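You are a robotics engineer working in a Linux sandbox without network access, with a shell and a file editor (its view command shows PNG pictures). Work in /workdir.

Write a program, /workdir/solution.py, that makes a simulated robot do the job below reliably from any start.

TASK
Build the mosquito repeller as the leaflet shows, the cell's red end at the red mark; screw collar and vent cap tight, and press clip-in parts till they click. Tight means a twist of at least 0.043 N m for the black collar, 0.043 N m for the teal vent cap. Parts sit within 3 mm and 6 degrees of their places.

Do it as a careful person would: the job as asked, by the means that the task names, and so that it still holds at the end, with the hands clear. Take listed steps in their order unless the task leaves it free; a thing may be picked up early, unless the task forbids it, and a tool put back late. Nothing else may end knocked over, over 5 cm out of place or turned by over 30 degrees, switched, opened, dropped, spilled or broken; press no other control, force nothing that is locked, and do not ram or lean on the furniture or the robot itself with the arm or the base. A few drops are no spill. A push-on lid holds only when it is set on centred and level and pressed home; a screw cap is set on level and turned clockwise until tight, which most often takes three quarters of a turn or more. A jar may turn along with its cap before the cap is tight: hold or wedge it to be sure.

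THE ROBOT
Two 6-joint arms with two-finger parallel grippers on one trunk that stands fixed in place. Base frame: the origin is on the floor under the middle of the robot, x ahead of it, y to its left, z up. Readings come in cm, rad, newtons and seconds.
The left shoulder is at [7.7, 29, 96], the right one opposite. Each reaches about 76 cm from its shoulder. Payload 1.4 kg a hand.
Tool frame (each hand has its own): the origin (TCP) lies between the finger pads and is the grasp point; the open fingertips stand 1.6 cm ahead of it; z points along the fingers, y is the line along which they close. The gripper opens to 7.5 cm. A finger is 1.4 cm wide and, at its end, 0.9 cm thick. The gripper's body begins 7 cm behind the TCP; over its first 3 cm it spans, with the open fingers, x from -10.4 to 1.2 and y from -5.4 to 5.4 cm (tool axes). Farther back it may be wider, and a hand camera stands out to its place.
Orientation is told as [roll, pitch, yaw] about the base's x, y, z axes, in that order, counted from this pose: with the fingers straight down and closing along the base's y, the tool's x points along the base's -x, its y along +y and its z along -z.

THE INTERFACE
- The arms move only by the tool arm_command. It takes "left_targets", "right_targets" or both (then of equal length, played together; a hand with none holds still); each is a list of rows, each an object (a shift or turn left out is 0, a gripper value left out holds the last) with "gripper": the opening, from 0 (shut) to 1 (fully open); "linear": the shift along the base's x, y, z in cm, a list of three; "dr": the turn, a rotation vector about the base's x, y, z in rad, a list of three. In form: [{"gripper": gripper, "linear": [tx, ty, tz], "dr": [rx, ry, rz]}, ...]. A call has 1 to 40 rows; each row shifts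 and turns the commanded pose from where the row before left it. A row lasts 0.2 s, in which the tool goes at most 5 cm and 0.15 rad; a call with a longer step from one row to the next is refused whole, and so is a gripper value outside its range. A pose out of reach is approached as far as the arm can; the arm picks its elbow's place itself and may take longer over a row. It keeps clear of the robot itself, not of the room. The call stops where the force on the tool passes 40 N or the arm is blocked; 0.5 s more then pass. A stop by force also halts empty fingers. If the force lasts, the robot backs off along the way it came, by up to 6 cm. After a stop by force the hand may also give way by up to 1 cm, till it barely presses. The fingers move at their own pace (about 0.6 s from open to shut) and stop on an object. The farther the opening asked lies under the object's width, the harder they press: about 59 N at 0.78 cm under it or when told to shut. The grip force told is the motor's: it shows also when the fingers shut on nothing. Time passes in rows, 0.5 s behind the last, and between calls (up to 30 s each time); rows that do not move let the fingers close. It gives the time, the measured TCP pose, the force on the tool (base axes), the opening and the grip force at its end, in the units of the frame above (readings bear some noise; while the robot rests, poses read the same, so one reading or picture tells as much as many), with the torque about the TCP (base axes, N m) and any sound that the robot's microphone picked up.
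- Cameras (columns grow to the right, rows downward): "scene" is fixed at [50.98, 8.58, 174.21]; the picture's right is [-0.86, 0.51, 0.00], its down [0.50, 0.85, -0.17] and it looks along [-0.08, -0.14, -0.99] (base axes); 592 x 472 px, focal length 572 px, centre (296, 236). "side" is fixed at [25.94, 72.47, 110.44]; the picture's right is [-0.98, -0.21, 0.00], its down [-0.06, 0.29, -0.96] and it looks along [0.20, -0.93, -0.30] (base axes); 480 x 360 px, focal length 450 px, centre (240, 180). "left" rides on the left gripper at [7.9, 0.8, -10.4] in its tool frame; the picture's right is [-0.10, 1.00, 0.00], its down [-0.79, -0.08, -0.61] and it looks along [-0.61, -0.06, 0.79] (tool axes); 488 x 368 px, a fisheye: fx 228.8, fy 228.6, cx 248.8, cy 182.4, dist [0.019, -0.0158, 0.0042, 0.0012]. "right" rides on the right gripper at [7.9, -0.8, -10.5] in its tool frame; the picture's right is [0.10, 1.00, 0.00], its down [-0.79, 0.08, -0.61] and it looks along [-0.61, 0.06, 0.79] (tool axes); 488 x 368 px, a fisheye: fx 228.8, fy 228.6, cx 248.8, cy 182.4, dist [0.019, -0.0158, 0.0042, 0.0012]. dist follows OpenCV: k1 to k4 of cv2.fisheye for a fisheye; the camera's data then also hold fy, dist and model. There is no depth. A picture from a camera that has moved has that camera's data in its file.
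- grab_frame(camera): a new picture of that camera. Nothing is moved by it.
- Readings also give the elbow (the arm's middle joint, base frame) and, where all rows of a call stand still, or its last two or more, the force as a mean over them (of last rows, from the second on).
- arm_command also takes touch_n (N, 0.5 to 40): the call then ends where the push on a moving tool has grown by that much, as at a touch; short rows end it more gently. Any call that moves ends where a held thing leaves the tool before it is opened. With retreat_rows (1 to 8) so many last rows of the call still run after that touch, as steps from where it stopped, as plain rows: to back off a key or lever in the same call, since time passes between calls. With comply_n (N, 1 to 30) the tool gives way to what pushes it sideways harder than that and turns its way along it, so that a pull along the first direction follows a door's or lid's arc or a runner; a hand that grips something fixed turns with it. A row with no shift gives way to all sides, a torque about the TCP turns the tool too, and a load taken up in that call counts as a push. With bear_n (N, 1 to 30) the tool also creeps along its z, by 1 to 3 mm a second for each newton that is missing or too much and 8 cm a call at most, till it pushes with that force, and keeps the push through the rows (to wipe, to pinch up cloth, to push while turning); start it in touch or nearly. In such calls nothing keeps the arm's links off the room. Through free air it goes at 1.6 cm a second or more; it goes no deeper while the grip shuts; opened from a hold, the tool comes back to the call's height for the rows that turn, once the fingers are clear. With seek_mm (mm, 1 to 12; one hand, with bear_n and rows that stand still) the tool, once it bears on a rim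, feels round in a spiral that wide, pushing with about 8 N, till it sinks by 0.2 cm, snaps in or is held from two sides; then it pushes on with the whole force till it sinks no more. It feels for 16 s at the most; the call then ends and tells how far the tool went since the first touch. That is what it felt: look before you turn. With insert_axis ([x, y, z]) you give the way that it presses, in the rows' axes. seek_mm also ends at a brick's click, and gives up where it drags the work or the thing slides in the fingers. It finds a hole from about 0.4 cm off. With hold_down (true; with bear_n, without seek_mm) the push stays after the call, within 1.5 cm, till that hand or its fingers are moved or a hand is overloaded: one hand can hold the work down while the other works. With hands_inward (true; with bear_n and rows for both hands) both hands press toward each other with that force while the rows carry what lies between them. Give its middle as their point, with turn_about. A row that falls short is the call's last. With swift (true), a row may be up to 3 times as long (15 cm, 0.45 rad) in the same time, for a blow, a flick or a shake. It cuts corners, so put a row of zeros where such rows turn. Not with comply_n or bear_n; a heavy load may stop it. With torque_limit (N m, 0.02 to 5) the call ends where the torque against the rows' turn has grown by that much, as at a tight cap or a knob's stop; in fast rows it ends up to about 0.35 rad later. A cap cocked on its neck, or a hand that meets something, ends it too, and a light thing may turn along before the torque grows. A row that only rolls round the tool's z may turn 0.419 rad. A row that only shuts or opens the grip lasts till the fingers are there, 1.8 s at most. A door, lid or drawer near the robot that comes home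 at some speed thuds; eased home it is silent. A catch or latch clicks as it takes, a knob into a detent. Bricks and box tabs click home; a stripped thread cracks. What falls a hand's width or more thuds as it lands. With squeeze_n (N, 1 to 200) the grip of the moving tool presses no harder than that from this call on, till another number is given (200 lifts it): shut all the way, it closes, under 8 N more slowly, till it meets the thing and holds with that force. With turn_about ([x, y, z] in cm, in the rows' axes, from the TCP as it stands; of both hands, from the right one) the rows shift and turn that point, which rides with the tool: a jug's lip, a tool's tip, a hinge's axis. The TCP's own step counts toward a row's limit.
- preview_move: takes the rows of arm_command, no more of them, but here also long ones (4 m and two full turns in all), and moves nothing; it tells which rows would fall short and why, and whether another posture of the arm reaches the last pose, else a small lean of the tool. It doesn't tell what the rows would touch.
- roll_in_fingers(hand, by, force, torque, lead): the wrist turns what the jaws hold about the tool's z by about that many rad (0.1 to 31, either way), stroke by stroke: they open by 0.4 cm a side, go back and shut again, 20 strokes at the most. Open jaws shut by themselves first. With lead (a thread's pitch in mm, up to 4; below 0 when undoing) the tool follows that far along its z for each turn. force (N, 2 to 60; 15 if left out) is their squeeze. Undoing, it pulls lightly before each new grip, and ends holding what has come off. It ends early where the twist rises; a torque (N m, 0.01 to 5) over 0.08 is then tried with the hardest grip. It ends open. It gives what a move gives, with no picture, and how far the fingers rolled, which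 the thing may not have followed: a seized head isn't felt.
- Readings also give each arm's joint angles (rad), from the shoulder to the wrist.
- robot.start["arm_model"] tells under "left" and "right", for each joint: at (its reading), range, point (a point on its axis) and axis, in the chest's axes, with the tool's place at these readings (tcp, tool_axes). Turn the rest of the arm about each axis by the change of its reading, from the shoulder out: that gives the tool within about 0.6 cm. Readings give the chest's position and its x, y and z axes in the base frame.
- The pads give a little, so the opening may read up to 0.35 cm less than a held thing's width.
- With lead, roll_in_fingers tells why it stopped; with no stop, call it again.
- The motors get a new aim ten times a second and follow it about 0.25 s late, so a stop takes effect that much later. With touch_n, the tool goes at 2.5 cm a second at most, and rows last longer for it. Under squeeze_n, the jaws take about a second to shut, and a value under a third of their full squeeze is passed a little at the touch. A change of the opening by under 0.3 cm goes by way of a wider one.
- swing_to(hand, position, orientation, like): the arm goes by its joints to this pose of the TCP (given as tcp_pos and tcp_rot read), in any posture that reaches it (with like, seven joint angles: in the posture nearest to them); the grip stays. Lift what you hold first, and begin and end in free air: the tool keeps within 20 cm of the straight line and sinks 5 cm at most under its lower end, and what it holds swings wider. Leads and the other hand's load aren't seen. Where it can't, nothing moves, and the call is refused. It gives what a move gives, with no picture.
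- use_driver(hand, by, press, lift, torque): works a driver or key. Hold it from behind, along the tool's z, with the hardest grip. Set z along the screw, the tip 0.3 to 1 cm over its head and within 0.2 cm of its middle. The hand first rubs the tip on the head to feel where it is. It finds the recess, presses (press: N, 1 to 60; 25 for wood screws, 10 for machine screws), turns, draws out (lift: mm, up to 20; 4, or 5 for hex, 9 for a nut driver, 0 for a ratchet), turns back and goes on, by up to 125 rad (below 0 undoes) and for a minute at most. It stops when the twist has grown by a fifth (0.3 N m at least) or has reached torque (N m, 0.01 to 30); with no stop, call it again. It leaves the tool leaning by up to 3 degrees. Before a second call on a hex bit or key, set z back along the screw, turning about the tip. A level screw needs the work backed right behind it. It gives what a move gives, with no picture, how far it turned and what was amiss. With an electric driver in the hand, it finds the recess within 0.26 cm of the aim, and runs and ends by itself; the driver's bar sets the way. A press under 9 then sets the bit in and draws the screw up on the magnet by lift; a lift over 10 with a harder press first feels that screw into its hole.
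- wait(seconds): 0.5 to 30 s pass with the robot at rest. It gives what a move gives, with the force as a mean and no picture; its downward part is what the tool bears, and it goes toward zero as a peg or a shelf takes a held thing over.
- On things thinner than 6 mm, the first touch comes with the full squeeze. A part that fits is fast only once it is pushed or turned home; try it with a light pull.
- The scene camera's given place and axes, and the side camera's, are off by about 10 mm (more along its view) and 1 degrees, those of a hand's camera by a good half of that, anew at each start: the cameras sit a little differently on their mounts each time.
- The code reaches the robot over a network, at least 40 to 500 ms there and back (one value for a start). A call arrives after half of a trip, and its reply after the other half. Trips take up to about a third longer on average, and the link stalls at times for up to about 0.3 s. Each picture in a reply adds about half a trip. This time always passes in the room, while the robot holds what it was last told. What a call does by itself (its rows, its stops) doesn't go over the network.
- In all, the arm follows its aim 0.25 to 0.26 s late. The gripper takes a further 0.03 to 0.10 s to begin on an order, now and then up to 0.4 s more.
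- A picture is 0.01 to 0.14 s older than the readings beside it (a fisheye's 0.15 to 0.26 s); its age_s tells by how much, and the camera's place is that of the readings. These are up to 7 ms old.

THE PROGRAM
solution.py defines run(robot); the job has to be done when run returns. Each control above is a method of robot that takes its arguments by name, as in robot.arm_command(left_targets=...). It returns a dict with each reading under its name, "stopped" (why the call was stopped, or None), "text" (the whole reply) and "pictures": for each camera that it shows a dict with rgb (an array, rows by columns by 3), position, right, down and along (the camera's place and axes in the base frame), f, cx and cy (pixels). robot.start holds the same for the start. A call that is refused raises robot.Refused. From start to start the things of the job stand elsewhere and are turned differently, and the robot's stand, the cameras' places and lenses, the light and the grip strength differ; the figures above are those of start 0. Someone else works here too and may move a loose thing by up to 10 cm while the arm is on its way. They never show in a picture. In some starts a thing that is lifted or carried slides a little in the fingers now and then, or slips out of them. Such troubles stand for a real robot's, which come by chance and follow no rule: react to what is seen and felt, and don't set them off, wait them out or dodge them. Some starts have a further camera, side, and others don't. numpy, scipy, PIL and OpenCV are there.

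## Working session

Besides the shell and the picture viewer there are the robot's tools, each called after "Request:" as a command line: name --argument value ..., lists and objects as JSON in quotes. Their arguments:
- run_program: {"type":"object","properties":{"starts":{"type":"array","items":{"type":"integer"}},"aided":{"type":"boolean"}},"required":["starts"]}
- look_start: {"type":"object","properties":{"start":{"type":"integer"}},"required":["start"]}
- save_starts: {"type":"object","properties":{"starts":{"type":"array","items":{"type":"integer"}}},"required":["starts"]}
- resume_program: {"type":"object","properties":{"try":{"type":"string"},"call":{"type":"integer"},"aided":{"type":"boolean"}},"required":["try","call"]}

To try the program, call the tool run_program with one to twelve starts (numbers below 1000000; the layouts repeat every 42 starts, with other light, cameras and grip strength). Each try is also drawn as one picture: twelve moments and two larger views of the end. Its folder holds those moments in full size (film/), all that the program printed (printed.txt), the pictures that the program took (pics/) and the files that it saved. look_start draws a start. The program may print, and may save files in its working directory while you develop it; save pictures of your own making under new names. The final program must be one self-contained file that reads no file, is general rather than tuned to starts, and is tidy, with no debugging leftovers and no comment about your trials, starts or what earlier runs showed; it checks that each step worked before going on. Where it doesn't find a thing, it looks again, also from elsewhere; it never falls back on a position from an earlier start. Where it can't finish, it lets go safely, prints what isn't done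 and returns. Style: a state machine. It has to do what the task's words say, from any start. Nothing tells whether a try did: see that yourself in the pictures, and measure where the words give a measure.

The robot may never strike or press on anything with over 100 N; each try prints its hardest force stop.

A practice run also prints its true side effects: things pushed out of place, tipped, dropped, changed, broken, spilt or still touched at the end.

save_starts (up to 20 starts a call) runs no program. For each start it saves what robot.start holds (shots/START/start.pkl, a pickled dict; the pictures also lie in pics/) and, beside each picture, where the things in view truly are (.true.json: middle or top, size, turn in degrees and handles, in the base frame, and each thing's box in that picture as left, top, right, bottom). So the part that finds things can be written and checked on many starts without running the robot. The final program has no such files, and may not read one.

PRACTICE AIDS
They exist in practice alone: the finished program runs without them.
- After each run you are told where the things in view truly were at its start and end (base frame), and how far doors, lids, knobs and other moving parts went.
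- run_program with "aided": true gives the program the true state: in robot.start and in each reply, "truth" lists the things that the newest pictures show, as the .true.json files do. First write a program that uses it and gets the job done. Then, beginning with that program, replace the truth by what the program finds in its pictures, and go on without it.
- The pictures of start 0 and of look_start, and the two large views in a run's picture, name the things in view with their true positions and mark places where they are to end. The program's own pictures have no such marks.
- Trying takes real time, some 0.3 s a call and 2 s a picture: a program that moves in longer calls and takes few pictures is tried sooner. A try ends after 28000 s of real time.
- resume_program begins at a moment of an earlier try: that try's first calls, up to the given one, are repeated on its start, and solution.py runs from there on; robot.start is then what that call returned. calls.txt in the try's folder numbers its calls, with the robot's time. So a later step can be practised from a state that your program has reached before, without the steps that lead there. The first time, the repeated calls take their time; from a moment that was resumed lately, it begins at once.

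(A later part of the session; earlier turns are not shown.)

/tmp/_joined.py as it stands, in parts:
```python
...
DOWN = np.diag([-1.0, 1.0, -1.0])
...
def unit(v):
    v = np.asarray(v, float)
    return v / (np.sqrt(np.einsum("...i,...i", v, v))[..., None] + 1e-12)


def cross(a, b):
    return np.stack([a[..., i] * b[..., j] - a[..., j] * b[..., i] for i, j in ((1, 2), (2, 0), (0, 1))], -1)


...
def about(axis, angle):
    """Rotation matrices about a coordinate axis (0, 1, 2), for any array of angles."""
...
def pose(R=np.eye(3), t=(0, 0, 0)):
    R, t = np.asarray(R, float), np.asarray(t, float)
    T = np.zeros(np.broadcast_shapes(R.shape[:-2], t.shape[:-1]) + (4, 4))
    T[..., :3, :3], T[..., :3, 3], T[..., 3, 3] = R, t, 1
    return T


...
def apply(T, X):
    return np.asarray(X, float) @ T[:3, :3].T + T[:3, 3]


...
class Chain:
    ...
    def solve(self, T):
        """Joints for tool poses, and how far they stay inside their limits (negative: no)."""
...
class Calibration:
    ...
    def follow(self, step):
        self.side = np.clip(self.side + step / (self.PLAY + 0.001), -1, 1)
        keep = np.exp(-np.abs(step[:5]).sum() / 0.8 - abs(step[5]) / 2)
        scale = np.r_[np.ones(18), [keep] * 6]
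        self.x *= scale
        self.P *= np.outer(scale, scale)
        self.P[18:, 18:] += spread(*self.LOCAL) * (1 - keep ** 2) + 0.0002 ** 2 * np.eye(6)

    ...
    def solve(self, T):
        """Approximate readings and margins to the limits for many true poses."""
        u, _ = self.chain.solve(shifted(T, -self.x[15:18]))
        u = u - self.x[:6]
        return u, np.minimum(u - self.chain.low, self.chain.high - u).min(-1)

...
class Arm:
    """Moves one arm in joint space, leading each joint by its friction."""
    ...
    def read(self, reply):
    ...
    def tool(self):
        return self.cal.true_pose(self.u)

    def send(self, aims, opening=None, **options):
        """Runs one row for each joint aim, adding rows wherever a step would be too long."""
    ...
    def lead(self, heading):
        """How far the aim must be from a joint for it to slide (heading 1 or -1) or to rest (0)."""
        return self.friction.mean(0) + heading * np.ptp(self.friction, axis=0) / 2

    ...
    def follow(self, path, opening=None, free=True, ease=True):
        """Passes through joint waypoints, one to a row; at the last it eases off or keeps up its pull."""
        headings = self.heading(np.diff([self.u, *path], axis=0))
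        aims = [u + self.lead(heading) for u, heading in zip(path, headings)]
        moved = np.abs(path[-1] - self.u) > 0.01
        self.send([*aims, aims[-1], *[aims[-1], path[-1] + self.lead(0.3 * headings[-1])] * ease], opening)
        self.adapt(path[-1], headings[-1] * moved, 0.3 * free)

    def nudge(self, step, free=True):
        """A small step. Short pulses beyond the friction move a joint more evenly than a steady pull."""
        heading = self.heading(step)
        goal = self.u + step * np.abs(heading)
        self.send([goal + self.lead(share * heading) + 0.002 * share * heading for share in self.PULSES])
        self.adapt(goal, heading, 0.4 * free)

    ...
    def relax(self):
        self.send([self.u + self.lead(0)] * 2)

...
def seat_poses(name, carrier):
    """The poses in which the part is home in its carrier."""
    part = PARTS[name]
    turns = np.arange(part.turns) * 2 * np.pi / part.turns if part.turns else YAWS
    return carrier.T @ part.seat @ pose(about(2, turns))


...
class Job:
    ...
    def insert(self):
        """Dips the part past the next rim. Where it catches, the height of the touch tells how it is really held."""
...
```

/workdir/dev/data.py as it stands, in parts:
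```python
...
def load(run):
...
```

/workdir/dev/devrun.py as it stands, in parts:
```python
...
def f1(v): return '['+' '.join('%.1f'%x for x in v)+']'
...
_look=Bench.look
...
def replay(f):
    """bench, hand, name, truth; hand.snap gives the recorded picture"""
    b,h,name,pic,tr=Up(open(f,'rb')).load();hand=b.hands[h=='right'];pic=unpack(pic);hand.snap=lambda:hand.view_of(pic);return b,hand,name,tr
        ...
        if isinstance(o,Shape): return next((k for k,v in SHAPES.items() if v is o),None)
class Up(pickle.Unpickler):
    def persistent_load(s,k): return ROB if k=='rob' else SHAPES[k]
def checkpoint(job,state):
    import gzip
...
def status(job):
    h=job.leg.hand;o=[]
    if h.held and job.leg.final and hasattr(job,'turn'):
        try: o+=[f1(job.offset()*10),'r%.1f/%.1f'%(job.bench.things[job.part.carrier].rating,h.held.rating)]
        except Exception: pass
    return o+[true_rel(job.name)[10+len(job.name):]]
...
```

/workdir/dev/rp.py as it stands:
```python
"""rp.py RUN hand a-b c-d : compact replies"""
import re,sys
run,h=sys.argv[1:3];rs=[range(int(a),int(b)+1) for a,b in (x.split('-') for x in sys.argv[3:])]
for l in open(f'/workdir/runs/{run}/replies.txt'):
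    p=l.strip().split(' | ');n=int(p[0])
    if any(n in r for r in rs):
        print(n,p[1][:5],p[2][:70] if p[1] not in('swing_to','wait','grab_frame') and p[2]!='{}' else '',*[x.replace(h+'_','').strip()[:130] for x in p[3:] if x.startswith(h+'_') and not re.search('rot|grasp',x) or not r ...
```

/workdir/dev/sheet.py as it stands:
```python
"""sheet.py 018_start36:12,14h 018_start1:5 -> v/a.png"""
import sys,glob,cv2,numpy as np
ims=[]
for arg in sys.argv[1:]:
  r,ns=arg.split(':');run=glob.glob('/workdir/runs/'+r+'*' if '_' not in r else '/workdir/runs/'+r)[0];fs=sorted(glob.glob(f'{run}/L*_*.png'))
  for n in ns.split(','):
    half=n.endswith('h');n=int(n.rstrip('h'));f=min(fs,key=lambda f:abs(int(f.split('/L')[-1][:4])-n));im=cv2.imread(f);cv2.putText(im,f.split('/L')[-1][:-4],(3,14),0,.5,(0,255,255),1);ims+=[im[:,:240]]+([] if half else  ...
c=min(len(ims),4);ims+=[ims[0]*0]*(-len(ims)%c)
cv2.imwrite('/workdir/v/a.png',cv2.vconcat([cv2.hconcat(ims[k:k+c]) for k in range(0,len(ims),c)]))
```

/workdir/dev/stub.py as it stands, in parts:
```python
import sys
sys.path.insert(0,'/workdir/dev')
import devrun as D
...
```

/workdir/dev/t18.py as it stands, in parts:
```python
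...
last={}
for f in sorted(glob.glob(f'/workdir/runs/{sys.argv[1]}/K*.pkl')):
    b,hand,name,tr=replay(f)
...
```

```bash
cd /workdir; python3 dev/sheet.py 023_start3:376,389,394,397,484,506,512,522; python3 dev/rp.py 023_start3 left 500-521
```

```text
500 arm_c  tcp_pos: [42.91, 19.02, 80.44] ft_force: [-0.4, -0.5, -0.6] ft_torque: [-0.05, -0.01, -0.02] gripper_width: 1.15
501 arm_c  tcp_pos: [43.21, 18.96, 80.61] ft_force: [-1.3, 0.8, -1.1] ft_torque: [0.01, -0.05, 0.01] gripper_width: 1.15
502 arm_c  tcp_pos: [43.17, 18.92, 80.59] ft_force: [-2.6, 1.3, 0.2] ft_torque: [-0.02, -0.04, 0.01] gripper_width: 1.15
503 arm_c  tcp_pos: [43.12, 18.91, 80.52] ft_force: [-1.7, 1.5, -0.6] ft_torque: [-0.01, 0.01, 0.0] gripper_width: 1.15
504 arm_c  tcp_pos: [43.1, 18.91, 80.54] ft_force: [-3.4, 1.5, 0.0] ft_torque: [0.0, -0.02, 0.02] gripper_width: 1.15
505 wait  tcp_pos: [43.1, 18.91, 80.54] ft_force: [-2.2, 0.3, -0.3] mean force: [-3.05, 0.69, -0.28] ft_torque: [0.03, -0.08, -0.01] gripper_width: 1.15
506 grab_  taken
507 arm_c  tcp_pos: [42.99, 19.0, 80.58] ft_force: [-2.3, 0.3, -0.5] ft_torque: [0.0, -0.04, 0.02] gripper_width: 1.15
508 arm_c  tcp_pos: [42.74, 19.03, 80.03] ft_force: [-2.3, 1.4, 2.2] ft_torque: [-0.01, 0.02, 0.01] gripper_width: 1.15
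509 arm_c  tcp_pos: [42.79, 19.07, 79.87] ft_force: [-0.8, 0.2, 6.4] mean force: [-1.45, -0.23, 6.75] ft_torque: [0.03, -0.02, -0.03] gripper_width: 1.15
510 arm_c  tcp_pos: [42.74, 19.02, 80.03] ft_force: [-0.1, -1.0, 1.2] ft_torque: [0.05, -0.02, -0.01] gripper_width: 1.15
511 wait  tcp_pos: [42.73, 19.01, 80.05] ft_force: [-0.4, -0.3, 1.7] mean force: [0.14, -0.03, 1.36] ft_torque: [-0.01, -0.05, -0.02] gripper_width: 1.15
512 grab_  taken
513 arm_c  tcp_pos: [42.76, 19.07, 79.9] ft_force: [-0.5, 0.1, 7.2] mean force: [0.05, -0.42, 6.31] ft_torque: [0.03, 0.03, -0.02] gripper_width: 1.15
514 arm_c  tcp_pos: [42.82, 19.06, 79.78] ft_force: [1.4, 0.5, 11.7] mean force: [0.69, -0.79, 11.4] ft_torque: [0.09, 0.06, 0.0] gripper_width: 1.15
515 arm_c  tcp_pos: [42.88, 19.02, 79.65] ft_force: [2.2, -0.3, 18.0] mean force: [0.6, 0.17, 17.22] ft_torque: [0.02, 0.14, -0.03] gripper_width: 1.14
516 arm_c  tcp_pos: [42.99, 19.08, 79.38] ft_force: [-0.4, -0.6, 22.6] mean force: [-0.15, -0.46, 22.42] ft_torque: [0.05, -0.19, -0.03] gripper_width: 1.14
517 arm_c  tcp_pos: [42.97, 19.15, 79.16] ft_force: [-3.3, 0.4, 30.0] mean force: [-3.56, 0.47, 30.48] ft_torque: [0.1, -0.45, 0.05] gripper_width: 1.14
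518 arm_c  tcp_pos: [42.92, 19.02, 79.8] ft_force: [-2.7, 0.3, 3.6] ft_torque: [0.03, -0.18, -0.01] gripper_width: 1.14
519 arm_c  tcp_pos: [42.93, 19.22, 79.8] ft_force: [2.8, -0.8, 1.8] mean force: [-0.12, 0.37, 1.79] ft_torque: [-0.01, 0.0, 0.01] gripper_width: 3.65
520 arm_c  tcp_pos: [43.02, 19.21, 81.87] ft_force: [0.6, -0.3, -1.5] ft_torque: [-0.03, -0.05, -0.03] gripper_width: 3.65
521 wait  tcp_pos: [43.02, 19.21, 81.88] ft_force: [2.2, 0.6, -0.4] mean force: [2.21, -0.28, -1.0] ft_torque: [0.01, 0.0, -0.02] gripper_width: 3.65
```

View /workdir/v/a.png

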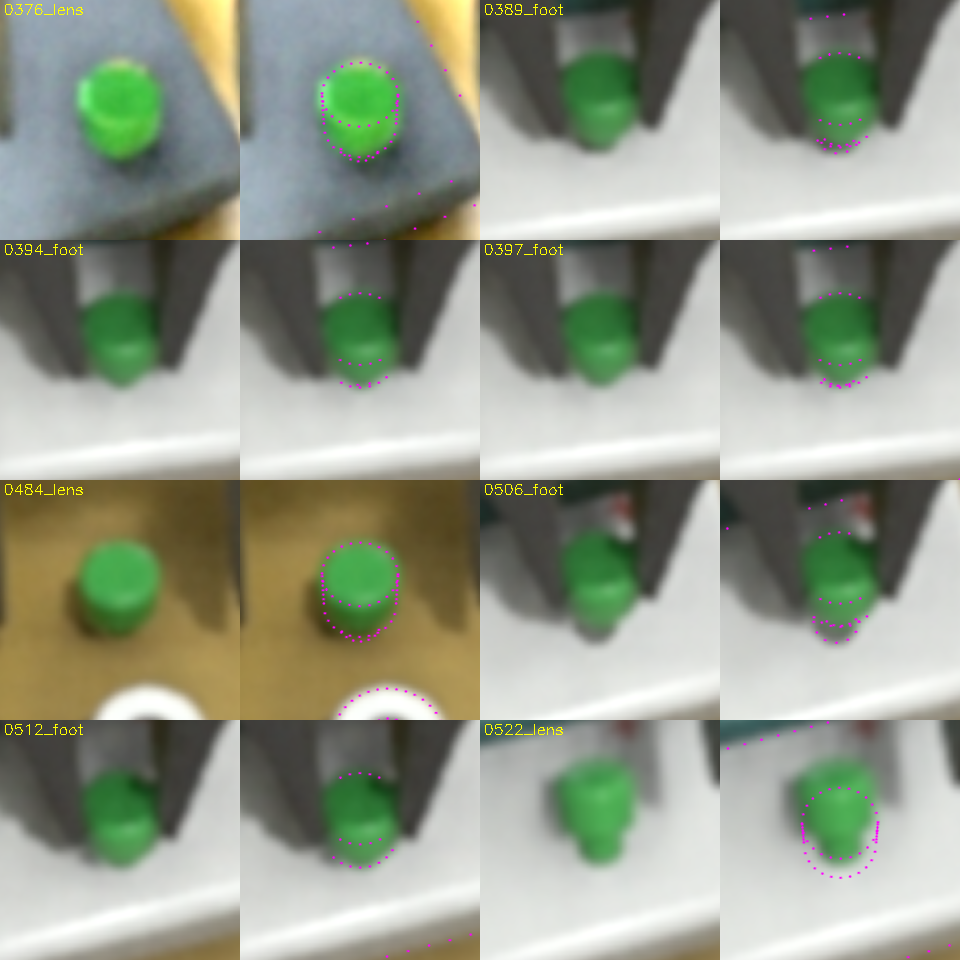

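```bash
cd /workdir; export OMP_NUM_THREADS=1; cat > dev/t24.py <<'EOF'
"""t24.py RUN name a-b : truth of a part at each look"""
import sys;sys.path.insert(0,'/workdir/dev')
from devrun import *
a,b_=map(int,sys.argv[3].split('-'));n=sys.argv[2]
for f in sorted(glob.glob(f'/workdir/runs/{sys.argv[1]}/K*.pkl')):
    k=int(f[-8:-4])
    if a<=k<=b_:
        b,h,name,tr=replay(f);t=tr.get(n)
        if t: print(k,h.name[0],name,'held' if h.held else '',f"{np.round(t['centre'],2)} z{t['foot_top_z'][0]-75:.2f}-{t['foot_top_z'][1]-75:.2f} t{t['tilt']} y{t['yaw']} w{h.width}")
if len(sys.argv)>4: print(t)
EOF
python3 dev/t24.py 023_start3 lens 340-392 1; python3 dev/t24.py 023_start36 lens 262-320;  python3 dev/t24.py 023_start9 lens 203-260; python3 dev/t24.py 023_start3 button 672-735;
```

```text
342 r lens  [ 40.6 -23.6  75.6] z-0.40-1.60 t68 y-90.0 w3.58
345 r lens  [ 40.6 -23.6  75.6] z-0.40-1.60 t68 y-90.0 w3.58
357 r None held [45.   0.3 78.2] z2.40-4.00 t1 y35.0 w1.15
367 l None  [44.7  0.7 77.2] z1.40-3.00 t0 y36.0 w3.83
370 l None  [44.7  0.7 77.2] z1.40-3.00 t0 y36.0 w3.83
373 l lens  [44.7  0.7 77.2] z1.40-3.00 t0 y36.0 w3.59
376 l lens  [44.7  0.7 77.2] z1.40-3.00 t0 y36.0 w3.59
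382 l foot held [42.8 19.2 80. ] z4.20-5.80 t0 y160.0 w1.17
385 l foot held [42.9 19.1 78.6] z2.70-4.50 t9 y161.0 w1.17
389 l foot held [42.8 19.1 78.4] z2.50-4.40 t10 y161.0 w1.17
{'name': 'green lamp lens', 'centre': [42.8, 19.1, 78.4], 'size': [1.3, 1.3, 1.6], 'yaw': 161.0, 'tilt': 10, 'foot_top_z': [77.5, 79.4]}
262 r None  [ 34.3 -30.2  75.8] z0.00-1.60 t0 y-73.0 w5.11
265 r lens  [ 34.3 -30.2  75.8] z0.00-1.60 t0 y-73.0 w3.62
268 r lens  [ 34.3 -30.2  75.8] z0.00-1.60 t0 y-73.0 w3.62
279 r None held [32.7 -3.6 78.6] z2.80-4.40 t1 y71.0 w1.15
290 r None  [33.1 -3.7 77.2] z1.40-3.00 t0 y72.0 w3.64
293 r None  [33.1 -3.7 77.2] z1.40-3.00 t0 y72.0 w3.64
297 l lens  [33.1 -3.7 77.2] z1.40-3.00 t0 y72.0 w3.6
300 l lens  [33.1 -3.7 77.2] z1.40-3.00 t0 y72.0 w3.6
307 l foot held [33.4 24.3 80.3] z4.50-6.10 t1 y-108.0 w1.15
310 l foot held [32.8 24.6 78.4] z2.60-4.20 t1 y-106.0 w1.15
315 l foot held [33.1 24.7 78.3] z2.50-4.10 t0 y-107.0 w1.15
203 r None  [ 39.2 -24.7  75.8] z0.00-1.60 t0 y120.0 w5.07
206 r lens  [ 39.2 -24.7  75.8] z0.00-1.60 t0 y120.0 w3.7
209 r lens  [ 39.2 -24.7  75.8] z0.00-1.60 t0 y120.0 w3.7
216 r None held [37.8 -4.5 78.7] z2.90-4.50 t0 y142.0 w1.14
227 r None  [37.9 -4.3 77.2] z1.40-3.00 t0 y143.0 w1.72
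230 r None  [37.9 -4.3 77.2] z1.40-3.00 t0 y143.0 w1.72
234 l lens  [37.9 -4.3 77.2] z1.40-3.00 t0 y143.0 w3.59
237 l lens  [37.9 -4.3 77.2] z1.40-3.00 t0 y143.0 w3.59
246 l foot held [31.3 27.8 80.1] z4.30-5.90 t1 y-153.0 w1.16
249 l foot held [30.9 27.9 78.5] z2.60-4.40 t8 y-152.0 w1.16
257 l foot held [31.1 27.9 78.4] z2.50-4.30 t8 y-153.0 w1.16
672 r None  [ 46.3 -10.7  76.6] z0.80-2.40 t0 y-90.0 w3.66
675 r button  [ 46.3 -10.7  76.6] z0.80-2.40 t0 y-90.0 w4.16
678 r button  [ 46.3 -10.7  76.6] z0.80-2.40 t0 y-90.0 w4.16
687 r None held [44.7 -4.6 78.4] z2.60-4.30 t1 y-52.0 w1.64
699 r None  [44.7 -4.7 77.2] z1.40-3.00 t0 y-52.0 w4.15
702 r None  [44.7 -4.7 77.2] z1.40-3.00 t0 y-52.0 w4.15
706 l button  [44.7 -4.7 77.2] z1.40-3.00 t0 y-52.0 w4.14
709 l button  [44.7 -4.7 77.2] z1.40-3.00 t0 y-52.0 w4.14
716 l foot held [41.7 22.9 79.7] z3.90-5.50 t0 y116.0 w1.67
719 l foot held [41.3 22.9 78.2] z2.30-4.00 t1 y116.0 w1.67
726 l foot held [41.8 22.9 78.3] z2.50-4.10 t0 y116.0 w1.67
734 l foot held [41.9 22.7 78.6] z2.70-4.50 t5 y116.0 w1.67
```

```bash
cd /workdir; python3 dev/rp.py 023_start3 left 376-396 | cut -c1-170; python3 dev/rp.py 023_start9 left 244-258 | cut -c1-170; python3 dev/t24.py 023_start36 lens 312-345; python3 dev/t24.py 023_start25 lens 425-470
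```

```text
376 grab_  taken
377 arm_c  tcp_pos: [44.07, 0.69, 79.13] ft_force: [1.7, -1.1, -0.3] ft_torque: [0.03, 0.02, -0.01] gripper_width: 3.59
378 arm_c {'squeeze_n': 40} tcp_pos: [44.08, 0.68, 79.14] ft_force: [0.4, 0.3, 0.0] mean force: [0.45, -0.08, -0.15] ft_torque: [-0.02, 0.03, -0.05] gripper_width: 1.17
379 arm_c  tcp_pos: [44.04, 0.77, 81.07] ft_force: [3.5, -2.2, -1.0] ft_torque: [-0.04, 0.03, 0.03] gripper_width: 1.17
380 arm_c  tcp_pos: [42.77, 19.03, 81.9] ft_force: [2.9, -0.2, -0.9] ft_torque: [0.07, -0.01, 0.0] gripper_width: 1.17
381 wait  tcp_pos: [42.77, 19.03, 81.9] ft_force: [-0.2, -2.0, -1.2] mean force: [1.07, -0.49, -0.6] ft_torque: [0.07, 0.02, 0.01] gripper_width: 1.17
382 grab_  taken
383 arm_c  tcp_pos: [43.01, 19.08, 80.48] ft_force: [-6.3, -0.6, -1.2] ft_torque: [0.0, -0.08, 0.01] gripper_width: 1.17
384 wait  tcp_pos: [43.02, 19.08, 80.48] ft_force: [-6.1, 0.9, -0.8] mean force: [-5.43, 0.72, -0.58] ft_torque: [0.01, -0.04, -0.02] gripper_width: 1.17
385 grab_  taken
386 arm_c  tcp_pos: [43.02, 19.09, 80.48] ft_force: [-2.4, -0.4, -0.6] ft_torque: [0.01, -0.03, -0.04] gripper_width: 1.17
387 arm_c  tcp_pos: [42.94, 19.08, 80.32] ft_force: [-2.8, 0.0, 0.3] ft_torque: [-0.01, -0.04, 0.03] gripper_width: 1.17
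388 wait  tcp_pos: [42.94, 19.06, 80.32] ft_force: [-3.3, 0.2, -0.5] mean force: [-3.1, 0.39, -0.06] ft_torque: [-0.03, -0.03, 0.03] gripper_width: 1.17
389 grab_  taken
390 arm_c  tcp_pos: [42.75, 19.06, 79.95] ft_force: [-6.4, 0.6, 3.4] ft_torque: [-0.04, -0.07, -0.02] gripper_width: 1.17
391 arm_c  tcp_pos: [42.91, 19.17, 79.79] ft_force: [-0.7, 0.2, 5.8] mean force: [-1.29, 0.45, 6.12] ft_torque: [0.03, -0.01, 0.03] gripper_width: 1.17
392 arm_c  tcp_pos: [42.91, 19.07, 79.91] ft_force: [-0.3, 1.1, 0.8] ft_torque: [0.04, -0.18, 0.02] gripper_width: 1.17
393 wait  tcp_pos: [42.92, 19.09, 79.93] ft_force: [0.5, 0.8, 0.3] mean force: [0.23, 0.27, 0.73] ft_torque: [0.0, -0.1, 0.02] gripper_width: 1.17
394 grab_  taken
395 arm_c  tcp_pos: [42.94, 19.05, 79.98] ft_force: [0.3, 0.5, -1.0] ft_torque: [-0.03, -0.02, 0.04] gripper_width: 1.17
396 wait  tcp_pos: [42.94, 19.04, 79.98] ft_force: [0.4, -0.2, -0.8] mean force: [0.4, 0.13, -0.61] ft_torque: [0.02, 0.01, 0.0] gripper_width: 1.17
244 arm_c  tcp_pos: [31.33, 27.77, 81.63] ft_force: [0.2, -1.5, -0.4] ft_torque: [0.0, -0.01, -0.02] gripper_width: 1.16
245 wait  tcp_pos: [31.33, 27.78, 81.63] ft_force: [-1.1, -1.8, 0.3] mean force: [-0.36, -1.2, 0.25] ft_torque: [0.05, 0.0, -0.02] gripper_width: 1.16
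246 grab_  taken
247 arm_c  tcp_pos: [30.93, 28.1, 80.05] ft_force: [1.1, 0.0, -0.6] ft_torque: [0.02, 0.03, 0.04] gripper_width: 1.16
248 wait  tcp_pos: [30.93, 28.09, 80.05] ft_force: [1.5, 0.8, -0.8] mean force: [1.65, -0.07, -0.39] ft_torque: [0.03, 0.06, 0.0] gripper_width: 1.16
249 grab_  taken
250 arm_c  tcp_pos: [31.35, 28.28, 80.16] ft_force: [-0.5, 0.2, 0.4] ft_torque: [-0.02, 0.03, 0.04] gripper_width: 1.16
251 arm_c  tcp_pos: [31.07, 28.12, 79.79] ft_force: [-1.7, 0.6, -0.7] ft_torque: [-0.03, 0.01, 0.0] gripper_width: 1.16
252 arm_c  tcp_pos: [31.17, 28.1, 80.07] ft_force: [-1.0, -0.9, 0.6] ft_torque: [-0.04, -0.01, -0.02] gripper_width: 1.16
253 arm_c  tcp_pos: [31.0, 28.05, 79.81] ft_force: [-0.1, 0.8, -0.7] ft_torque: [0.04, 0.0, -0.04] gripper_width: 1.16
254 arm_c  tcp_pos: [31.16, 28.1, 80.02] ft_force: [-0.9, 0.8, -0.3] ft_torque: [-0.02, 0.01, 0.0] gripper_width: 1.16
255 arm_c  tcp_pos: [31.1, 28.03, 79.9] ft_force: [-1.6, -0.8, -0.4] ft_torque: [0.01, -0.03, 0.02] gripper_width: 1.16
256 wait  tcp_pos: [31.11, 28.03, 79.9] ft_force: [0.6, -0.4, -1.6] mean force: [-0.31, -0.29, -1.07] ft_torque: [0.02, 0.01, -0.03] gripper_width: 1.16
257 grab_  taken
258 arm_c  tcp_pos: [31.08, 28.05, 79.88] ft_force: [0.6, 0.5, 0.0] ft_torque: [-0.04, 0.03, -0.01] gripper_width: 1.16
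315 l foot held [33.1 24.7 78.3] z2.50-4.10 t0 y-107.0 w1.15
321 l foot held [33.4 24.6 78.2] z2.30-4.10 t9 y-106.0 w1.15
331 l foot held [33.3 24.4 78.2] z2.30-4.10 t9 y-106.0 w1.15
334 l foot held [33.4 24.4 78.2] z2.30-4.20 t9 y-106.0 w1.15
339 l foot held [33.1 24.6 78.3] z2.40-4.20 t8 y-106.0 w1.15
345 l foot held [33.  24.6 77.6] z1.70-3.60 t8 y-106.0 w1.15
435 l foot held [53.  15.3 79.5] z3.60-5.30 t4 y-158.0 w1.13
438 l foot held [52.8 15.4 78.4] z2.40-4.30 t9 y-159.0 w1.15
446 l foot held [53.3 15.4 78.6] z2.70-4.50 t9 y-159.0 w1.15
454 l foot held [52.9 15.6 78.2] z2.30-4.10 t9 y-159.0 w1.15
465 l foot held [53.  15.6 78.3] z2.30-4.20 t9 y-159.0 w1.15
468 l foot held [52.8 15.6 78.4] z2.50-4.30 t9 y-159.0 w1.15
```

```bash
cd /workdir; export OMP_NUM_THREADS=1; cat > dev/t25.py <<'EOF'
"""estimate vs truth at insert checkpoints"""
import sys;sys.path.insert(0,'/workdir/dev')
from devrun import *
import devrun as D
rows={}
for f in sorted(glob.glob(f'/workdir/runs/{sys.argv[1]}*/ck*.pkl')):
    job,state,n,tr=Up(open(f,'rb')).load()
    if state!='insert' or job.name not in tr or 'foot' not in tr: continue
    h=job.hand;T=h.tool@h.held.T;foot=job.bench.things['foot']
    est=apply(T,h.held.shape.middle)-foot.middle;true=np.array(tr[job.name]['centre'])-tr['foot']['centre']
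    true[2]=(true[2]+np.mean(tr[job.name]['foot_top_z'])-76.6)/2
    e=est-true;x=unit(h.tool[:3,0]*[1,1,0]);y=np.cross(x,EZ)
    away=unit((h.tool[:3,3]-h.chain.base)*[1,1,0])
    rows.setdefault(job.name,[]).append(f"{f.split('start')[1][:2].strip('/')}{h.name[0]}#{n} p{job.pecks} {e@x*10:.1f} {e@y*10:.1f} {e[2]*10:.1f} t{tr[job.name]['tilt']} yaw{np.degrees(np.arctan2(-x@np.cross(EZ,away),-x@away)):.0f}" if job.pecks<2 else None)
for k,v in rows.items(): print(k,'|'.join(x for x in v if x))
EOF
python3 dev/t25.py 023
```

```text
Traceback (most recent call last):
  File "/workdir/dev/t25.py", line 7, in <module>
    job,state,n,tr=Up(open(f,'rb')).load()
                   ~~~~~~~~~~~~~~~~~~~~~^^
AttributeError: Can't get attribute 'Refused' on <module '__main__' from '/workdir/dev/t25.py'>
```

```bash
cd /workdir; export OMP_NUM_THREADS=1; python3 - <<'EOF'
s=open('dev/devrun.py').read()
s=s.replace("""class Up(pickle.Unpickler):
""","""class Up(pickle.Unpickler):
    def find_class(s,m,n): return (ROB.Refused if ROB else Exception) if n=='Refused' else super().find_class(m,n)
""")
open('dev/devrun.py','w').write(s)
EOF
python3 dev/t25.py 023
```

```text
cell 1l#90 p0 1.2 1.0 -0.4 t90 yaw40|1l#195 p0 -1.0 0.1 -1.1 t91 yaw40|1l#225 p1 3.6 0.2 -0.2 t85 yaw40|1l#384 p0 -1.2 0.1 -2.1 t90 yaw40|1l#397 p1 1.8 1.2 1.7 t90 yaw40|1l#556 p0 0.0 0.6 -1.1 t91 yaw40|19r#61 p0 0.9 -0.4 0.5 t90 yaw-102|19r#142 p0 -0.6 0.1 -1.4 t90 yaw-102|25l#167 p0 -0.2 -0.1 -1.7 t89 yaw6|25l#197 p1 0.5 -0.6 -0.6 t90 yaw6|3l#159 p0 -0.3 -0.4 -1.1 t90 yaw-60|36l#93 p0 -0.5 0.0 -1.3 t91 yaw12|36l#108 p1 1.6 2.2 -0.5 t91 yaw13|9l#111 p0 -1.9 0.3 -1.2 t91 yaw69
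cover 19r#197 p0 -1.3 -0.3 -2.4 t1 yaw-102|19r#218 p1 -1.0 -0.9 -2.2 t1 yaw-102|25l#284 p0 -1.2 -0.2 -1.8 t1 yaw6|25l#300 p1 -0.9 -0.1 -1.8 t1 yaw6|3l#229 p0 -1.9 0.0 -2.2 t1 yaw-60|3l#246 p1 -2.1 -0.7 -2.2 t0 yaw-61|36l#179 p0 -0.2 0.9 -2.1 t1 yaw13|36l#194 p1 -0.2 1.2 -2.3 t1 yaw12|36l#231 p0 -1.5 0.4 -2.6 t0 yaw12|36l#243 p1 -1.1 0.7 -2.3 t0 yaw12|9l#188 p0 -1.0 0.6 -2.3 t1 yaw69
lens 19r#280 p0 1.2 0.3 -0.4 t0 yaw-6|25l#460 p0 -0.5 -2.5 -2.6 t9 yaw-65|25l#490 p1 0.1 0.2 -0.0 t9 yaw-65|3l#389 p0 -0.3 0.6 -0.5 t10 yaw33|3l#401 p1 1.2 -0.1 1.6 t10 yaw33|3l#507 p0 -0.4 -0.3 -2.5 t9 yaw25|3l#584 p0 3.5 -1.0 -0.9 t35 yaw14|3l#634 p0 6.6 -0.7 4.8 t7 yaw33|3l#653 p1 -0.2 0.5 0.4 t5 yaw33|36l#326 p0 1.2 3.5 1.6 t8 yaw51|36l#340 p1 -1.4 0.4 -0.0 t8 yaw52|9l#266 p0 -2.6 -0.3 -0.2 t8 yaw106|9l#282 p1 0.1 0.5 0.5 t8 yaw106
button 19l#318 p0 -0.3 -0.8 -1.3 t0 yaw-53|25l#529 p0 -1.4 0.2 -2.5 t2 yaw-56|25l#626 p0 -1.1 -0.2 -0.9 t6 yaw-55|3l#739 p0 -0.0 -0.6 -0.8 t6 yaw27|3l#757 p1 1.3 0.7 0.5 t6 yaw27|3l#793 p0 -2.9 -0.9 -3.7 t6 yaw21|3l#842 p0 1.3 -0.3 -0.3 t34 yaw20|3l#865 p1 4.2 -0.0 1.9 t34 yaw20|3l#1003 p0 -0.1 0.4 -4.1 t67 yaw33|3l#1014 p1 -0.1 0.4 -2.0 t67 yaw33|3l#1152 p0 2.0 1.2 0.7 t88 yaw31|3l#1166 p1 3.2 3.7 -0.1 t89 yaw32|36l#379 p0 -1.4 0.5 -1.0 t1 yaw52|36l#392 p1 -1.1 0.7 0.0 t0 yaw51|9l#484 p0 0.1 0.4 -2.0 t1 yaw-7|9l#498 p1 1.2 1.2 0.6 t1 yaw-7
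refill 19l#391 p0 0.1 -0.4 -0.7 t1 yaw-17|25l#681 p0 -1.4 -0.9 -0.6 t1 yaw-1|36l#472 p0 -1.0 0.8 0.3 t0 yaw23|9l#549 p0 -1.1 -0.0 -0.1 t1 yaw-108|9l#562 p1 0.9 -0.8 0.6 t0 yaw-107
holder 19l#437 p0 0.9 -0.4 0.2 t1 yaw-0|25l#723 p0 -0.7 -0.4 0.1 t1 yaw-50|36l#510 p0 -1.0 1.5 -1.1 t1 yaw-5|9l#614 p0 0.2 -0.1 0.2 t1 yaw9|9l#628 p1 0.3 1.1 -0.3 t1 yaw9
collar 19l#504 p0 0.3 -0.0 -0.5 t1 yaw19|19l#525 p0 -0.6 0.3 -0.7 t0 yaw19|25l#794 p0 -0.8 -0.7 -0.5 t1 yaw-35|25l#809 p0 -1.1 0.4 -0.8 t1 yaw-35|36l#556 p0 -2.1 0.7 -1.3 t1 yaw3|36l#573 p1 -0.7 1.0 -0.9 t1 yaw3|36l#584 p1 -1.3 0.6 -0.9 t1 yaw3|9l#703 p0 -0.3 0.2 -0.3 t0 yaw3|9l#721 p0 0.5 0.1 -0.4 t0 yaw3
wick 19l#627 p0 -2.3 0.1 -0.8 t0 yaw-4|19l#642 p1 -1.5 -0.2 -1.3 t0 yaw-4|36r#676 p0 -1.5 -0.7 0.4 t0 yaw115|36r#706 p1 -0.1 0.4 0.7 t0 yaw115|9l#840 p0 -2.3 0.4 -0.8 t1 yaw2|9l#862 p1 -2.7 0.5 -1.7 t0 yaw2|9l#1016 p0 0.5 -0.6 -2.4 t1 yaw-109|9l#1035 p1 0.1 -1.4 -1.3 t1 yaw-108
shell 19l#742 p0 1.0 -1.0 0.6 t0 yaw-17|19l#755 p0 0.5 0.1 0.3 t0 yaw-17|36l#758 p0 0.0 0.0 -0.8 t1 yaw112|36l#773 p0 0.4 -0.0 -1.0 t1 yaw112|9l#1084 p0 0.3 0.2 0.5 t1 yaw-20|9l#1098 p0 0.3 0.2 0.6 t1 yaw-20
ring 36l#820 p0 0.5 -0.6 0.5 t0 yaw67|36l#841 p0 0.3 -0.4 0.4 t0 yaw68|36l#892 p0 2.4 -0.4 3.3 t1 yaw-68|36l#913 p0 2.3 1.5 2.2 t1 yaw-68|36l#935 p1 -1.7 0.3 -2.4 t0 yaw-68|36l#976 p0 2.2 0.2 2.5 t1 yaw-68|36l#997 p0 2.6 1.0 2.5 t0 yaw-68|36l#1027 p1 3.5 0.3 2.9 t0 yaw-68|36l#1280 p0 0.4 0.6 0.3 t1 yaw-29|36l#1309 p0 0.5 1.2 0.2 t1 yaw-28|36l#1422 p0 -1.1 0.0 2.0 t1 yaw61|36l#1441 p0 -0.1 -0.4 1.6 t2 yaw61|36l#1452 p1 0.5 -0.8 1.7 t2 yaw61|9l#1209 p0 0.9 1.2 1.9 t1 yaw48|9l#1230 p0 0.7 0.3 1.7 t1 yaw48|9l#1249 p1 1.5 0.7 3.6 t1 yaw47|9l#1330 p0 2.4 -0.4 3.4 t2 yaw-65|9l#1352 p0 3.2 -1.2 3.0 t1 yaw-65|9l#1374 p1 -1.3 -1.1 -2.7 t1 yaw-66
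cap 9l#1419 p0 1.5 0.7 0.4 t2 yaw1
```

```bash
cd /workdir; export OMP_NUM_THREADS=1; cat > dev/t26.py <<'EOF'
"""t26.py RUN part a-b : offset from the seat before and after each look, and the truth"""
import sys;sys.path.insert(0,'/workdir/dev')
from devrun import *
import devrun as D
a,b_=map(int,sys.argv[3].split('-'));n=sys.argv[2]
for f in sorted(glob.glob(f'/workdir/runs/{sys.argv[1]}/K*.pkl')):
    k=int(f[-8:-4])
    if a<=k<=b_:
        b,h,name,tr=replay(f);t=tr.get(n)
        if not h.held: continue
        def off():
            S=seat_poses(n,b.things[PARTS[n].carrier])[0];x=unit(h.tool[:3,0]*[1,1,0]);y=np.cross(x,EZ)
            d=apply(h.tool@h.held.T,h.held.shape.middle)-apply(S,h.held.shape.middle);return np.array([d@x,d@y,d[2]])*10,S,x,y
        o0=off()[0];D._look(b,h,name);o1,S,x,y=off()
        d=np.array(t['centre'])-tr['foot']['centre']-(apply(S,h.held.shape.middle)-b.things['foot'].middle)
        print(k,f1(o0),f1(o1),'true',f1(np.array([d@x,d@y,d[2]])*10),'t',t['tilt'],'r%.1f/%.1f'%(b.things[name].rating,h.held.rating),'fric',np.round(np.ptp(h.friction,axis=0)*500).astype(int))
EOF
python3 dev/t26.py 023_start36 lens 305-346; python3 dev/rp.py 023_start36 left 307-326 | cut -c1-100;  python3 dev/t26.py 023_start3 lens 380-400; python3 dev/t26.py 023_start3 button 712-760
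```

```text
307 [0.3 -1.6 26.2] [-1.2 -4.8 27.6] true [-0.5 -5.7 27.1] t 1 r1.2/0.8 fric [10 25 15 13 11 13]
310 [1.0 2.0 8.4] [1.5 1.0 8.4] true [2.2 0.6 8.1] t 1 r1.2/0.7 fric [10 24 14 13 11 12]
315 [-1.0 -0.3 7.2] [1.3 0.5 10.1] true [-0.8 -0.7 7.1] t 0 r1.2/0.6 fric [10 24 14 13 11 12]
321 [-1.0 -0.9 8.2] [-2.0 -2.3 8.4] true [-2.4 -3.5 6.0] t 9 r1.1/0.6 fric [10 24 14 14 11 13]
331 [0.9 -0.4 7.1] [-0.5 -3.6 8.4] true [-0.4 -4.4 6.1] t 9 r0.9/0.9 fric [ 9 24 15 15 13 13]
334 [-1.9 -4.2 6.7] [-2.0 -4.0 6.6] true [-1.2 -5.1 6.2] t 9 r1.0/0.9 fric [ 9 24 15 15 13 13]
339 [-0.7 -0.5 7.0] [-1.2 -1.2 7.0] true [-0.1 -1.5 7.2] t 8 r1.0/0.8 fric [ 9 25 14 14 13 13]
345 [-0.7 0.7 0.4] [-1.0 0.2 0.6] true [0.6 -0.9 0.2] t 8 r1.0/0.9 fric [ 9 25 14 14 13 13]
307 grab_  taken
308 arm_c  tcp_pos: [32.59, 24.57, 80.14] ft_force: [-0.7, -0.3, 1.4] ft_torque: [0.0, 0.0, 0.01] gr
309 wait  tcp_pos: [32.59, 24.57, 80.14] ft_force: [-0.8, -0.3, -0.1] mean force: [-1.04, -0.15, 0.1
310 grab_  taken
311 arm_c  tcp_pos: [32.88, 24.49, 80.1] ft_force: [0.2, -0.6, -0.1] ft_torque: [-0.01, 0.0, 0.03] g
312 arm_c  tcp_pos: [32.88, 24.54, 80.09] ft_force: [-0.2, 0.1, -0.2] ft_torque: [-0.01, -0.04, 0.01
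313 arm_c  tcp_pos: [32.82, 24.57, 80.04] ft_force: [1.1, 0.0, 0.3] ft_torque: [-0.01, -0.01, -0.01]
314 wait  tcp_pos: [32.84, 24.6, 80.04] ft_force: [2.0, 0.0, -0.6] mean force: [1.67, -0.06, -0.28] 
315 grab_  taken
316 arm_c  tcp_pos: [32.92, 24.45, 80.0] ft_force: [-2.6, 1.2, 0.1] ft_torque: [0.0, 0.02, -0.05] gr
317 arm_c  tcp_pos: [32.99, 24.4, 79.93] ft_force: [0.3, -0.6, 1.6] ft_torque: [0.06, -0.01, 0.01] g
318 arm_c  tcp_pos: [33.01, 24.4, 79.95] ft_force: [-0.5, -0.2, 0.2] ft_torque: [0.07, 0.01, 0.03] g
319 arm_c  tcp_pos: [33.02, 24.35, 79.93] ft_force: [0.0, -0.8, 0.4] ft_torque: [0.03, -0.03, 0.04] 
320 wait  tcp_pos: [33.02, 24.35, 79.93] ft_force: [0.1, 0.0, -0.4] mean force: [0.06, -0.18, -0.02]
321 grab_  taken
322 arm_c  tcp_pos: [33.4, 24.89, 80.44] ft_force: [-1.7, -0.2, -0.3] ft_torque: [0.03, 0.0, 0.06] g
323 arm_c  tcp_pos: [33.23, 24.55, 79.86] ft_force: [-0.4, 1.0, 0.8] ft_torque: [-0.04, -0.01, 0.0] 
324 arm_c  tcp_pos: [33.26, 24.56, 79.86] ft_force: [1.1, 0.0, 1.1] ft_torque: [-0.03, 0.01, -0.01] 
325 arm_c  tcp_pos: [33.28, 24.56, 79.86] ft_force: [0.3, 0.2, -0.5] ft_torque: [-0.01, 0.03, -0.03]
326 arm_c  tcp_pos: [33.27, 24.59, 79.86] ft_force: [-1.1, 0.0, -0.6] ft_torque: [-0.01, 0.0, -0.03]
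382 [1.3 -1.6 22.8] [-0.9 0.1 23.9] true [-0.5 -0.0 23.9] t 0 r1.3/0.9 fric [ 8 28 13 13 15 11]
385 [-0.4 0.6 8.8] [-1.3 -0.7 9.1] true [-1.1 -1.2 9.8] t 9 r1.3/0.8 fric [ 8 27 13 13 15 11]
389 [-0.6 -0.3 7.8] [-0.5 -0.3 7.6] true [-0.2 -0.9 7.8] t 10 r1.3/0.6 fric [ 8 28 13 12 16 11]
394 [-0.0 0.1 3.4] [-0.5 0.1 3.6] true [-0.2 -0.9 3.8] t 10 r1.3/0.9 fric [ 8 28 13 12 16 11]
397 [0.2 -0.2 6.4] [0.3 0.1 6.2] true [-0.4 0.1 4.8] t 10 r1.3/1.0 fric [ 8 28 13 12 16 11]
400 [-0.6 -0.4 8.2] [-0.8 -0.9 8.3] true [-2.1 -1.5 6.8] t 10 r1.3/0.5 fric [ 8 28 12 12 16 11]
716 [-0.5 -0.3 20.9] [-1.0 -0.5 21.7] true [-1.8 -0.2 20.6] t 0 r1.1/0.7 fric [ 9 33 17 16 15 11]
719 [3.1 1.2 6.4] [3.9 1.7 6.0] true [2.0 0.9 5.6] t 1 r1.0/0.7 fric [ 9 32 18 17 15 11]
726 [-0.4 -0.3 7.0] [-2.7 -0.6 5.4] true [-2.8 -0.3 6.7] t 0 r0.9/1.1 fric [ 9 35 18 17 15 11]
734 [-2.4 -0.8 8.3] [-3.4 -1.9 8.6] true [-3.3 -2.5 9.7] t 5 r1.1/1.0 fric [ 9 34 16 14 14 11]
744 [1.0 0.2 3.9] [1.1 0.9 3.8] true [1.0 0.8 4.7] t 6 r1.0/1.0 fric [ 9 32 15 13 14 11]
747 [1.5 0.8 7.4] [1.5 0.8 7.4] true [1.0 0.7 6.7] t 6 r1.0/0.9 fric [ 9 32 15 13 14 11]
755 [-0.5 -0.2 7.1] [0.1 -0.5 6.9] true [-1.6 -1.0 5.7] t 6 r1.0/0.8 fric [ 9 33 16 14 14 11]
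```

```bash
cd /workdir; ls runs | tr '\n' ' '; echo; cat dev/data.py | head -30; for r in 003 004 005 006 007 008; do ls runs/${r}_* 2>/dev/null | grep -v png | tr '\n' ' '; echo; done
```

```text
004_start4 005_start0 006_start19 006_start49 006_start7 007_start4 007_start6 008_start4 009_start3 009_start5 010_start15 010_start19 010_start2 010_start23 010_start24 010_start25 010_start32 010_start35 010_start6 010_start9 011_start30 012_start30 013_start30 014_start30 015_start30 016_start30 017_start30 018_start1 018_start20 018_start36 018_start41 019_start1 019_start20 019_start36 019_start41 020_start20 020_start36 021_start20 021_start36 022_start36 023_start1 023_start19 023_start25 023_start3 023_start36 023_start9 
from lib import *
RUNS=sorted(glob.glob('/workdir/runs/009_*')+glob.glob('/workdir/runs/010_*'))
def load(run):
    R=list(stream(run+'/views.pkl'));head=R[0];s=int(run.split('start')[-1]);V=[]
    H={};pad=Thing('pad',head['pad'])
    for n in('left','right'):
        h=Hand.__new__(Hand);Arm.__init__(h,Fake(head['start']),n);h.mount=head['mount'][n];h.white=np.ones(3);H[n]=h
    for r in R[1:]:
        h=H[r['hand']];h.width=r['width'];h.observe(r['u']);h.cal.side=r['side'];v=h.view_of(unpack(r['pic']));v.tag,v.hand=r['tag'],r['hand'];e=v.T;v.ok=h.locate(v,[pad],[]);v.innov=gap(v.T,e);V.append(v)
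    tr=truth_of(s);T={'pad':Thing('pad',head['pad'])}
    for k,t in tr.items():
        c=np.array(t['centre'])+head['off'];t['c']=c
        if k=='cell': T[k]=Thing(k,pose(about(1,np.pi/2),c-[3.25,0,0]))
        elif k!='pad' and t['tilt']==0: T[k]=Thing(k,pose(about(2,np.radians(t['yaw'])),[c[0],c[1],t['foot_top_z'][0]]))
    return s,head,V,T,tr
def cached(run):
    f=run+'/cache.pkl'
    if not os.path.exists(f):
        s,head,V,T,tr=load(run);things=list(T.values());own=[(v.T,v.cov) for v in V]
        for t in things: t.cov=spread(.05,.05,.03,.005,.005,.02)
        for v in V: v.cov=spread(*[.3]*3,*[.01]*3)
        adjust(V,things,V+things[1:],things,(7,5,4,3,2,2))
        for v,o in zip(V,own): v.own=o;v.image=v.image.astype(np.float16)
        pickle.dump((s,head,V,{k:t.T for k,t in T.items()},tr),open(f,'wb'))
    s,head,V,T,tr=pickle.load(open(f,'rb'))
    for v in V: v.image=v.image.astype(np.float32)
    return s,head,V,{k:Thing(k,t) for k,t in T.items()},tr
def closeup(v,X,size,n=260,things=(),gain=None):
    z=unit(X-v.eye);r=unit(np.cross(z,EZ));dn=np.cross(z,r);a,b=np.meshgrid(*[np.linspace(-size,size,n)]*2)
    uv=v.project(X+a[...,None]*r+b[...,None]*dn).astype(np.float32);im=cv2.remap(v.image,uv,None,cv2.INTER_CUBIC)

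pics 
calls.txt film pics printed.txt solution.py 
runs/006_start19: calls.txt film pics printed.txt solution.py start.pkl v000.pkl v001.pkl v002.pkl v003.pkl v004.pkl v005.pkl v006.pkl v007.pkl  runs/006_start49: calls.txt cams.pkl cams2.pkl film objs.pkl pics printed.txt solution.py start.pkl v000.pkl v001.pkl v002.pkl v003.pkl v004.pkl v005.pkl v006.pkl v007.pkl v008.pkl v009.pkl v010.pkl v011.pkl v012.pkl v013.pkl v014.pkl v015.pkl v016.pkl v017.pkl v018.pkl v019.pkl v020.pkl v021.pkl v022.pkl v023.pkl v024.pkl v025.pkl v026.pkl v027.pkl v028.pkl v029.pkl v030.pkl v031.pkl v032.pkl v033.pkl v034.pkl v035.pkl v036.pkl v037.pkl v038.pkl v039.pkl v040.pkl v041.pkl v042.pkl v043.pkl v044.pkl v045.pkl  runs/006_start7: calls.txt cams.pkl cams2.pkl film objs.pkl pics printed.txt solution.py start.pkl v000.pkl v001.pkl v002.pkl v003.pkl v004.pkl v005.pkl v006.pkl v007.pkl v008.pkl v009.pkl v010.pkl v011.pkl v012.pkl v013.pkl v014.pkl v015.pkl v016.pkl v017.pkl v018.pkl v019.pkl v020.pkl v021.pkl v022.pkl v023.pkl v024.pkl v025.pkl v026.pkl v027.pkl v028.pkl v029.pkl v030.pkl v031.pkl v032.pkl v033.pkl v034.pkl v035.pkl v036.pkl v037.pkl v038.pkl v039.pkl v040.pkl v041.pkl v042.pkl v043.pkl v044.pkl v045.pkl 
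runs/007_start4: calls.txt film pics printed.txt solution.py start.pkl v000.pkl v001.pkl v002.pkl v003.pkl v004.pkl v005.pkl  runs/007_start6: calls.txt film pics printed.txt solution.py start.pkl v000.pkl v001.pkl v002.pkl v003.pkl v004.pkl v005.pkl 
calls.txt film log.txt pics printed.txt solution.py 
```

```bash
cd /workdir; cat > solution.py <<'EOF'
import sys
sys.path.insert(0,'/workdir/dev')
from lib import *
def run(robot):
    seed=int(os.getcwd().split('start')[-1]);rng=np.random.default_rng(seed);rec=[]
    name=('left','right')[seed%2];h=Arm(robot,name);side=1 if name=='left' else -1
    for k in range(7):
        while True:
            r,az=rng.uniform(22,52),side*rng.uniform(.15,.6)
            T=pose(about(2,az)@about(1,-rng.uniform(0,.5)*(rng.random()<.4))@about(2,rng.uniform(-1.5,1.5))@DOWN,h.chain.base+[r*np.cos(az),r*np.sin(az),rng.uniform(87,90)])
            u,m=h.chain.solve(T)
            if m>.15: break
        mid=(h.u+u)/2-[0,.12,0,0,0,0];n=int(np.abs(u-h.u).max()/.15)+2
        u0=h.u;h.follow([*np.linspace(h.u,mid,n)[1:],*np.linspace(mid,u,n)[1:]],free=False);rec.append(('far',u0,u,h.u))
        for j in range(14):
            u0=h.u;s=np.sign(u-h.u+rng.normal(size=6)*.01);kind='AABC'[j%4]
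            if kind=='A':
                step=s*rng.uniform(.004,.02,6);aim=u0+h.lead(s)+step;a0=h.aim
                h.send([u0+h.lead(s)+step*x for x in(.3,.65,1,1)]);u1=h.u
                if j==1: h.read(robot.wait(seconds=1.5))
                h.relax() if j%4==1 else None
                rec.append(('A',u0,aim,u1,h.u,s,j))
            elif kind=='B':
                step=s*rng.uniform(0,.008,6)*(rng.random(6)<.7);h.nudge(step,free=False);rec.append(('B',u0,step,h.u))
            else:
                step=s*rng.uniform(0,.008,6)*(rng.random(6)<.7);hd=np.sign(step);aim=u0+step+h.lead(hd)
                h.send([aim,aim,aim,u0+step+h.lead(0)]);rec.append(('C',u0,step,h.u))
        pickle.dump((h.chain,rec),open('rec.pkl','wb'))
EOF
```

```text
(no output)
```

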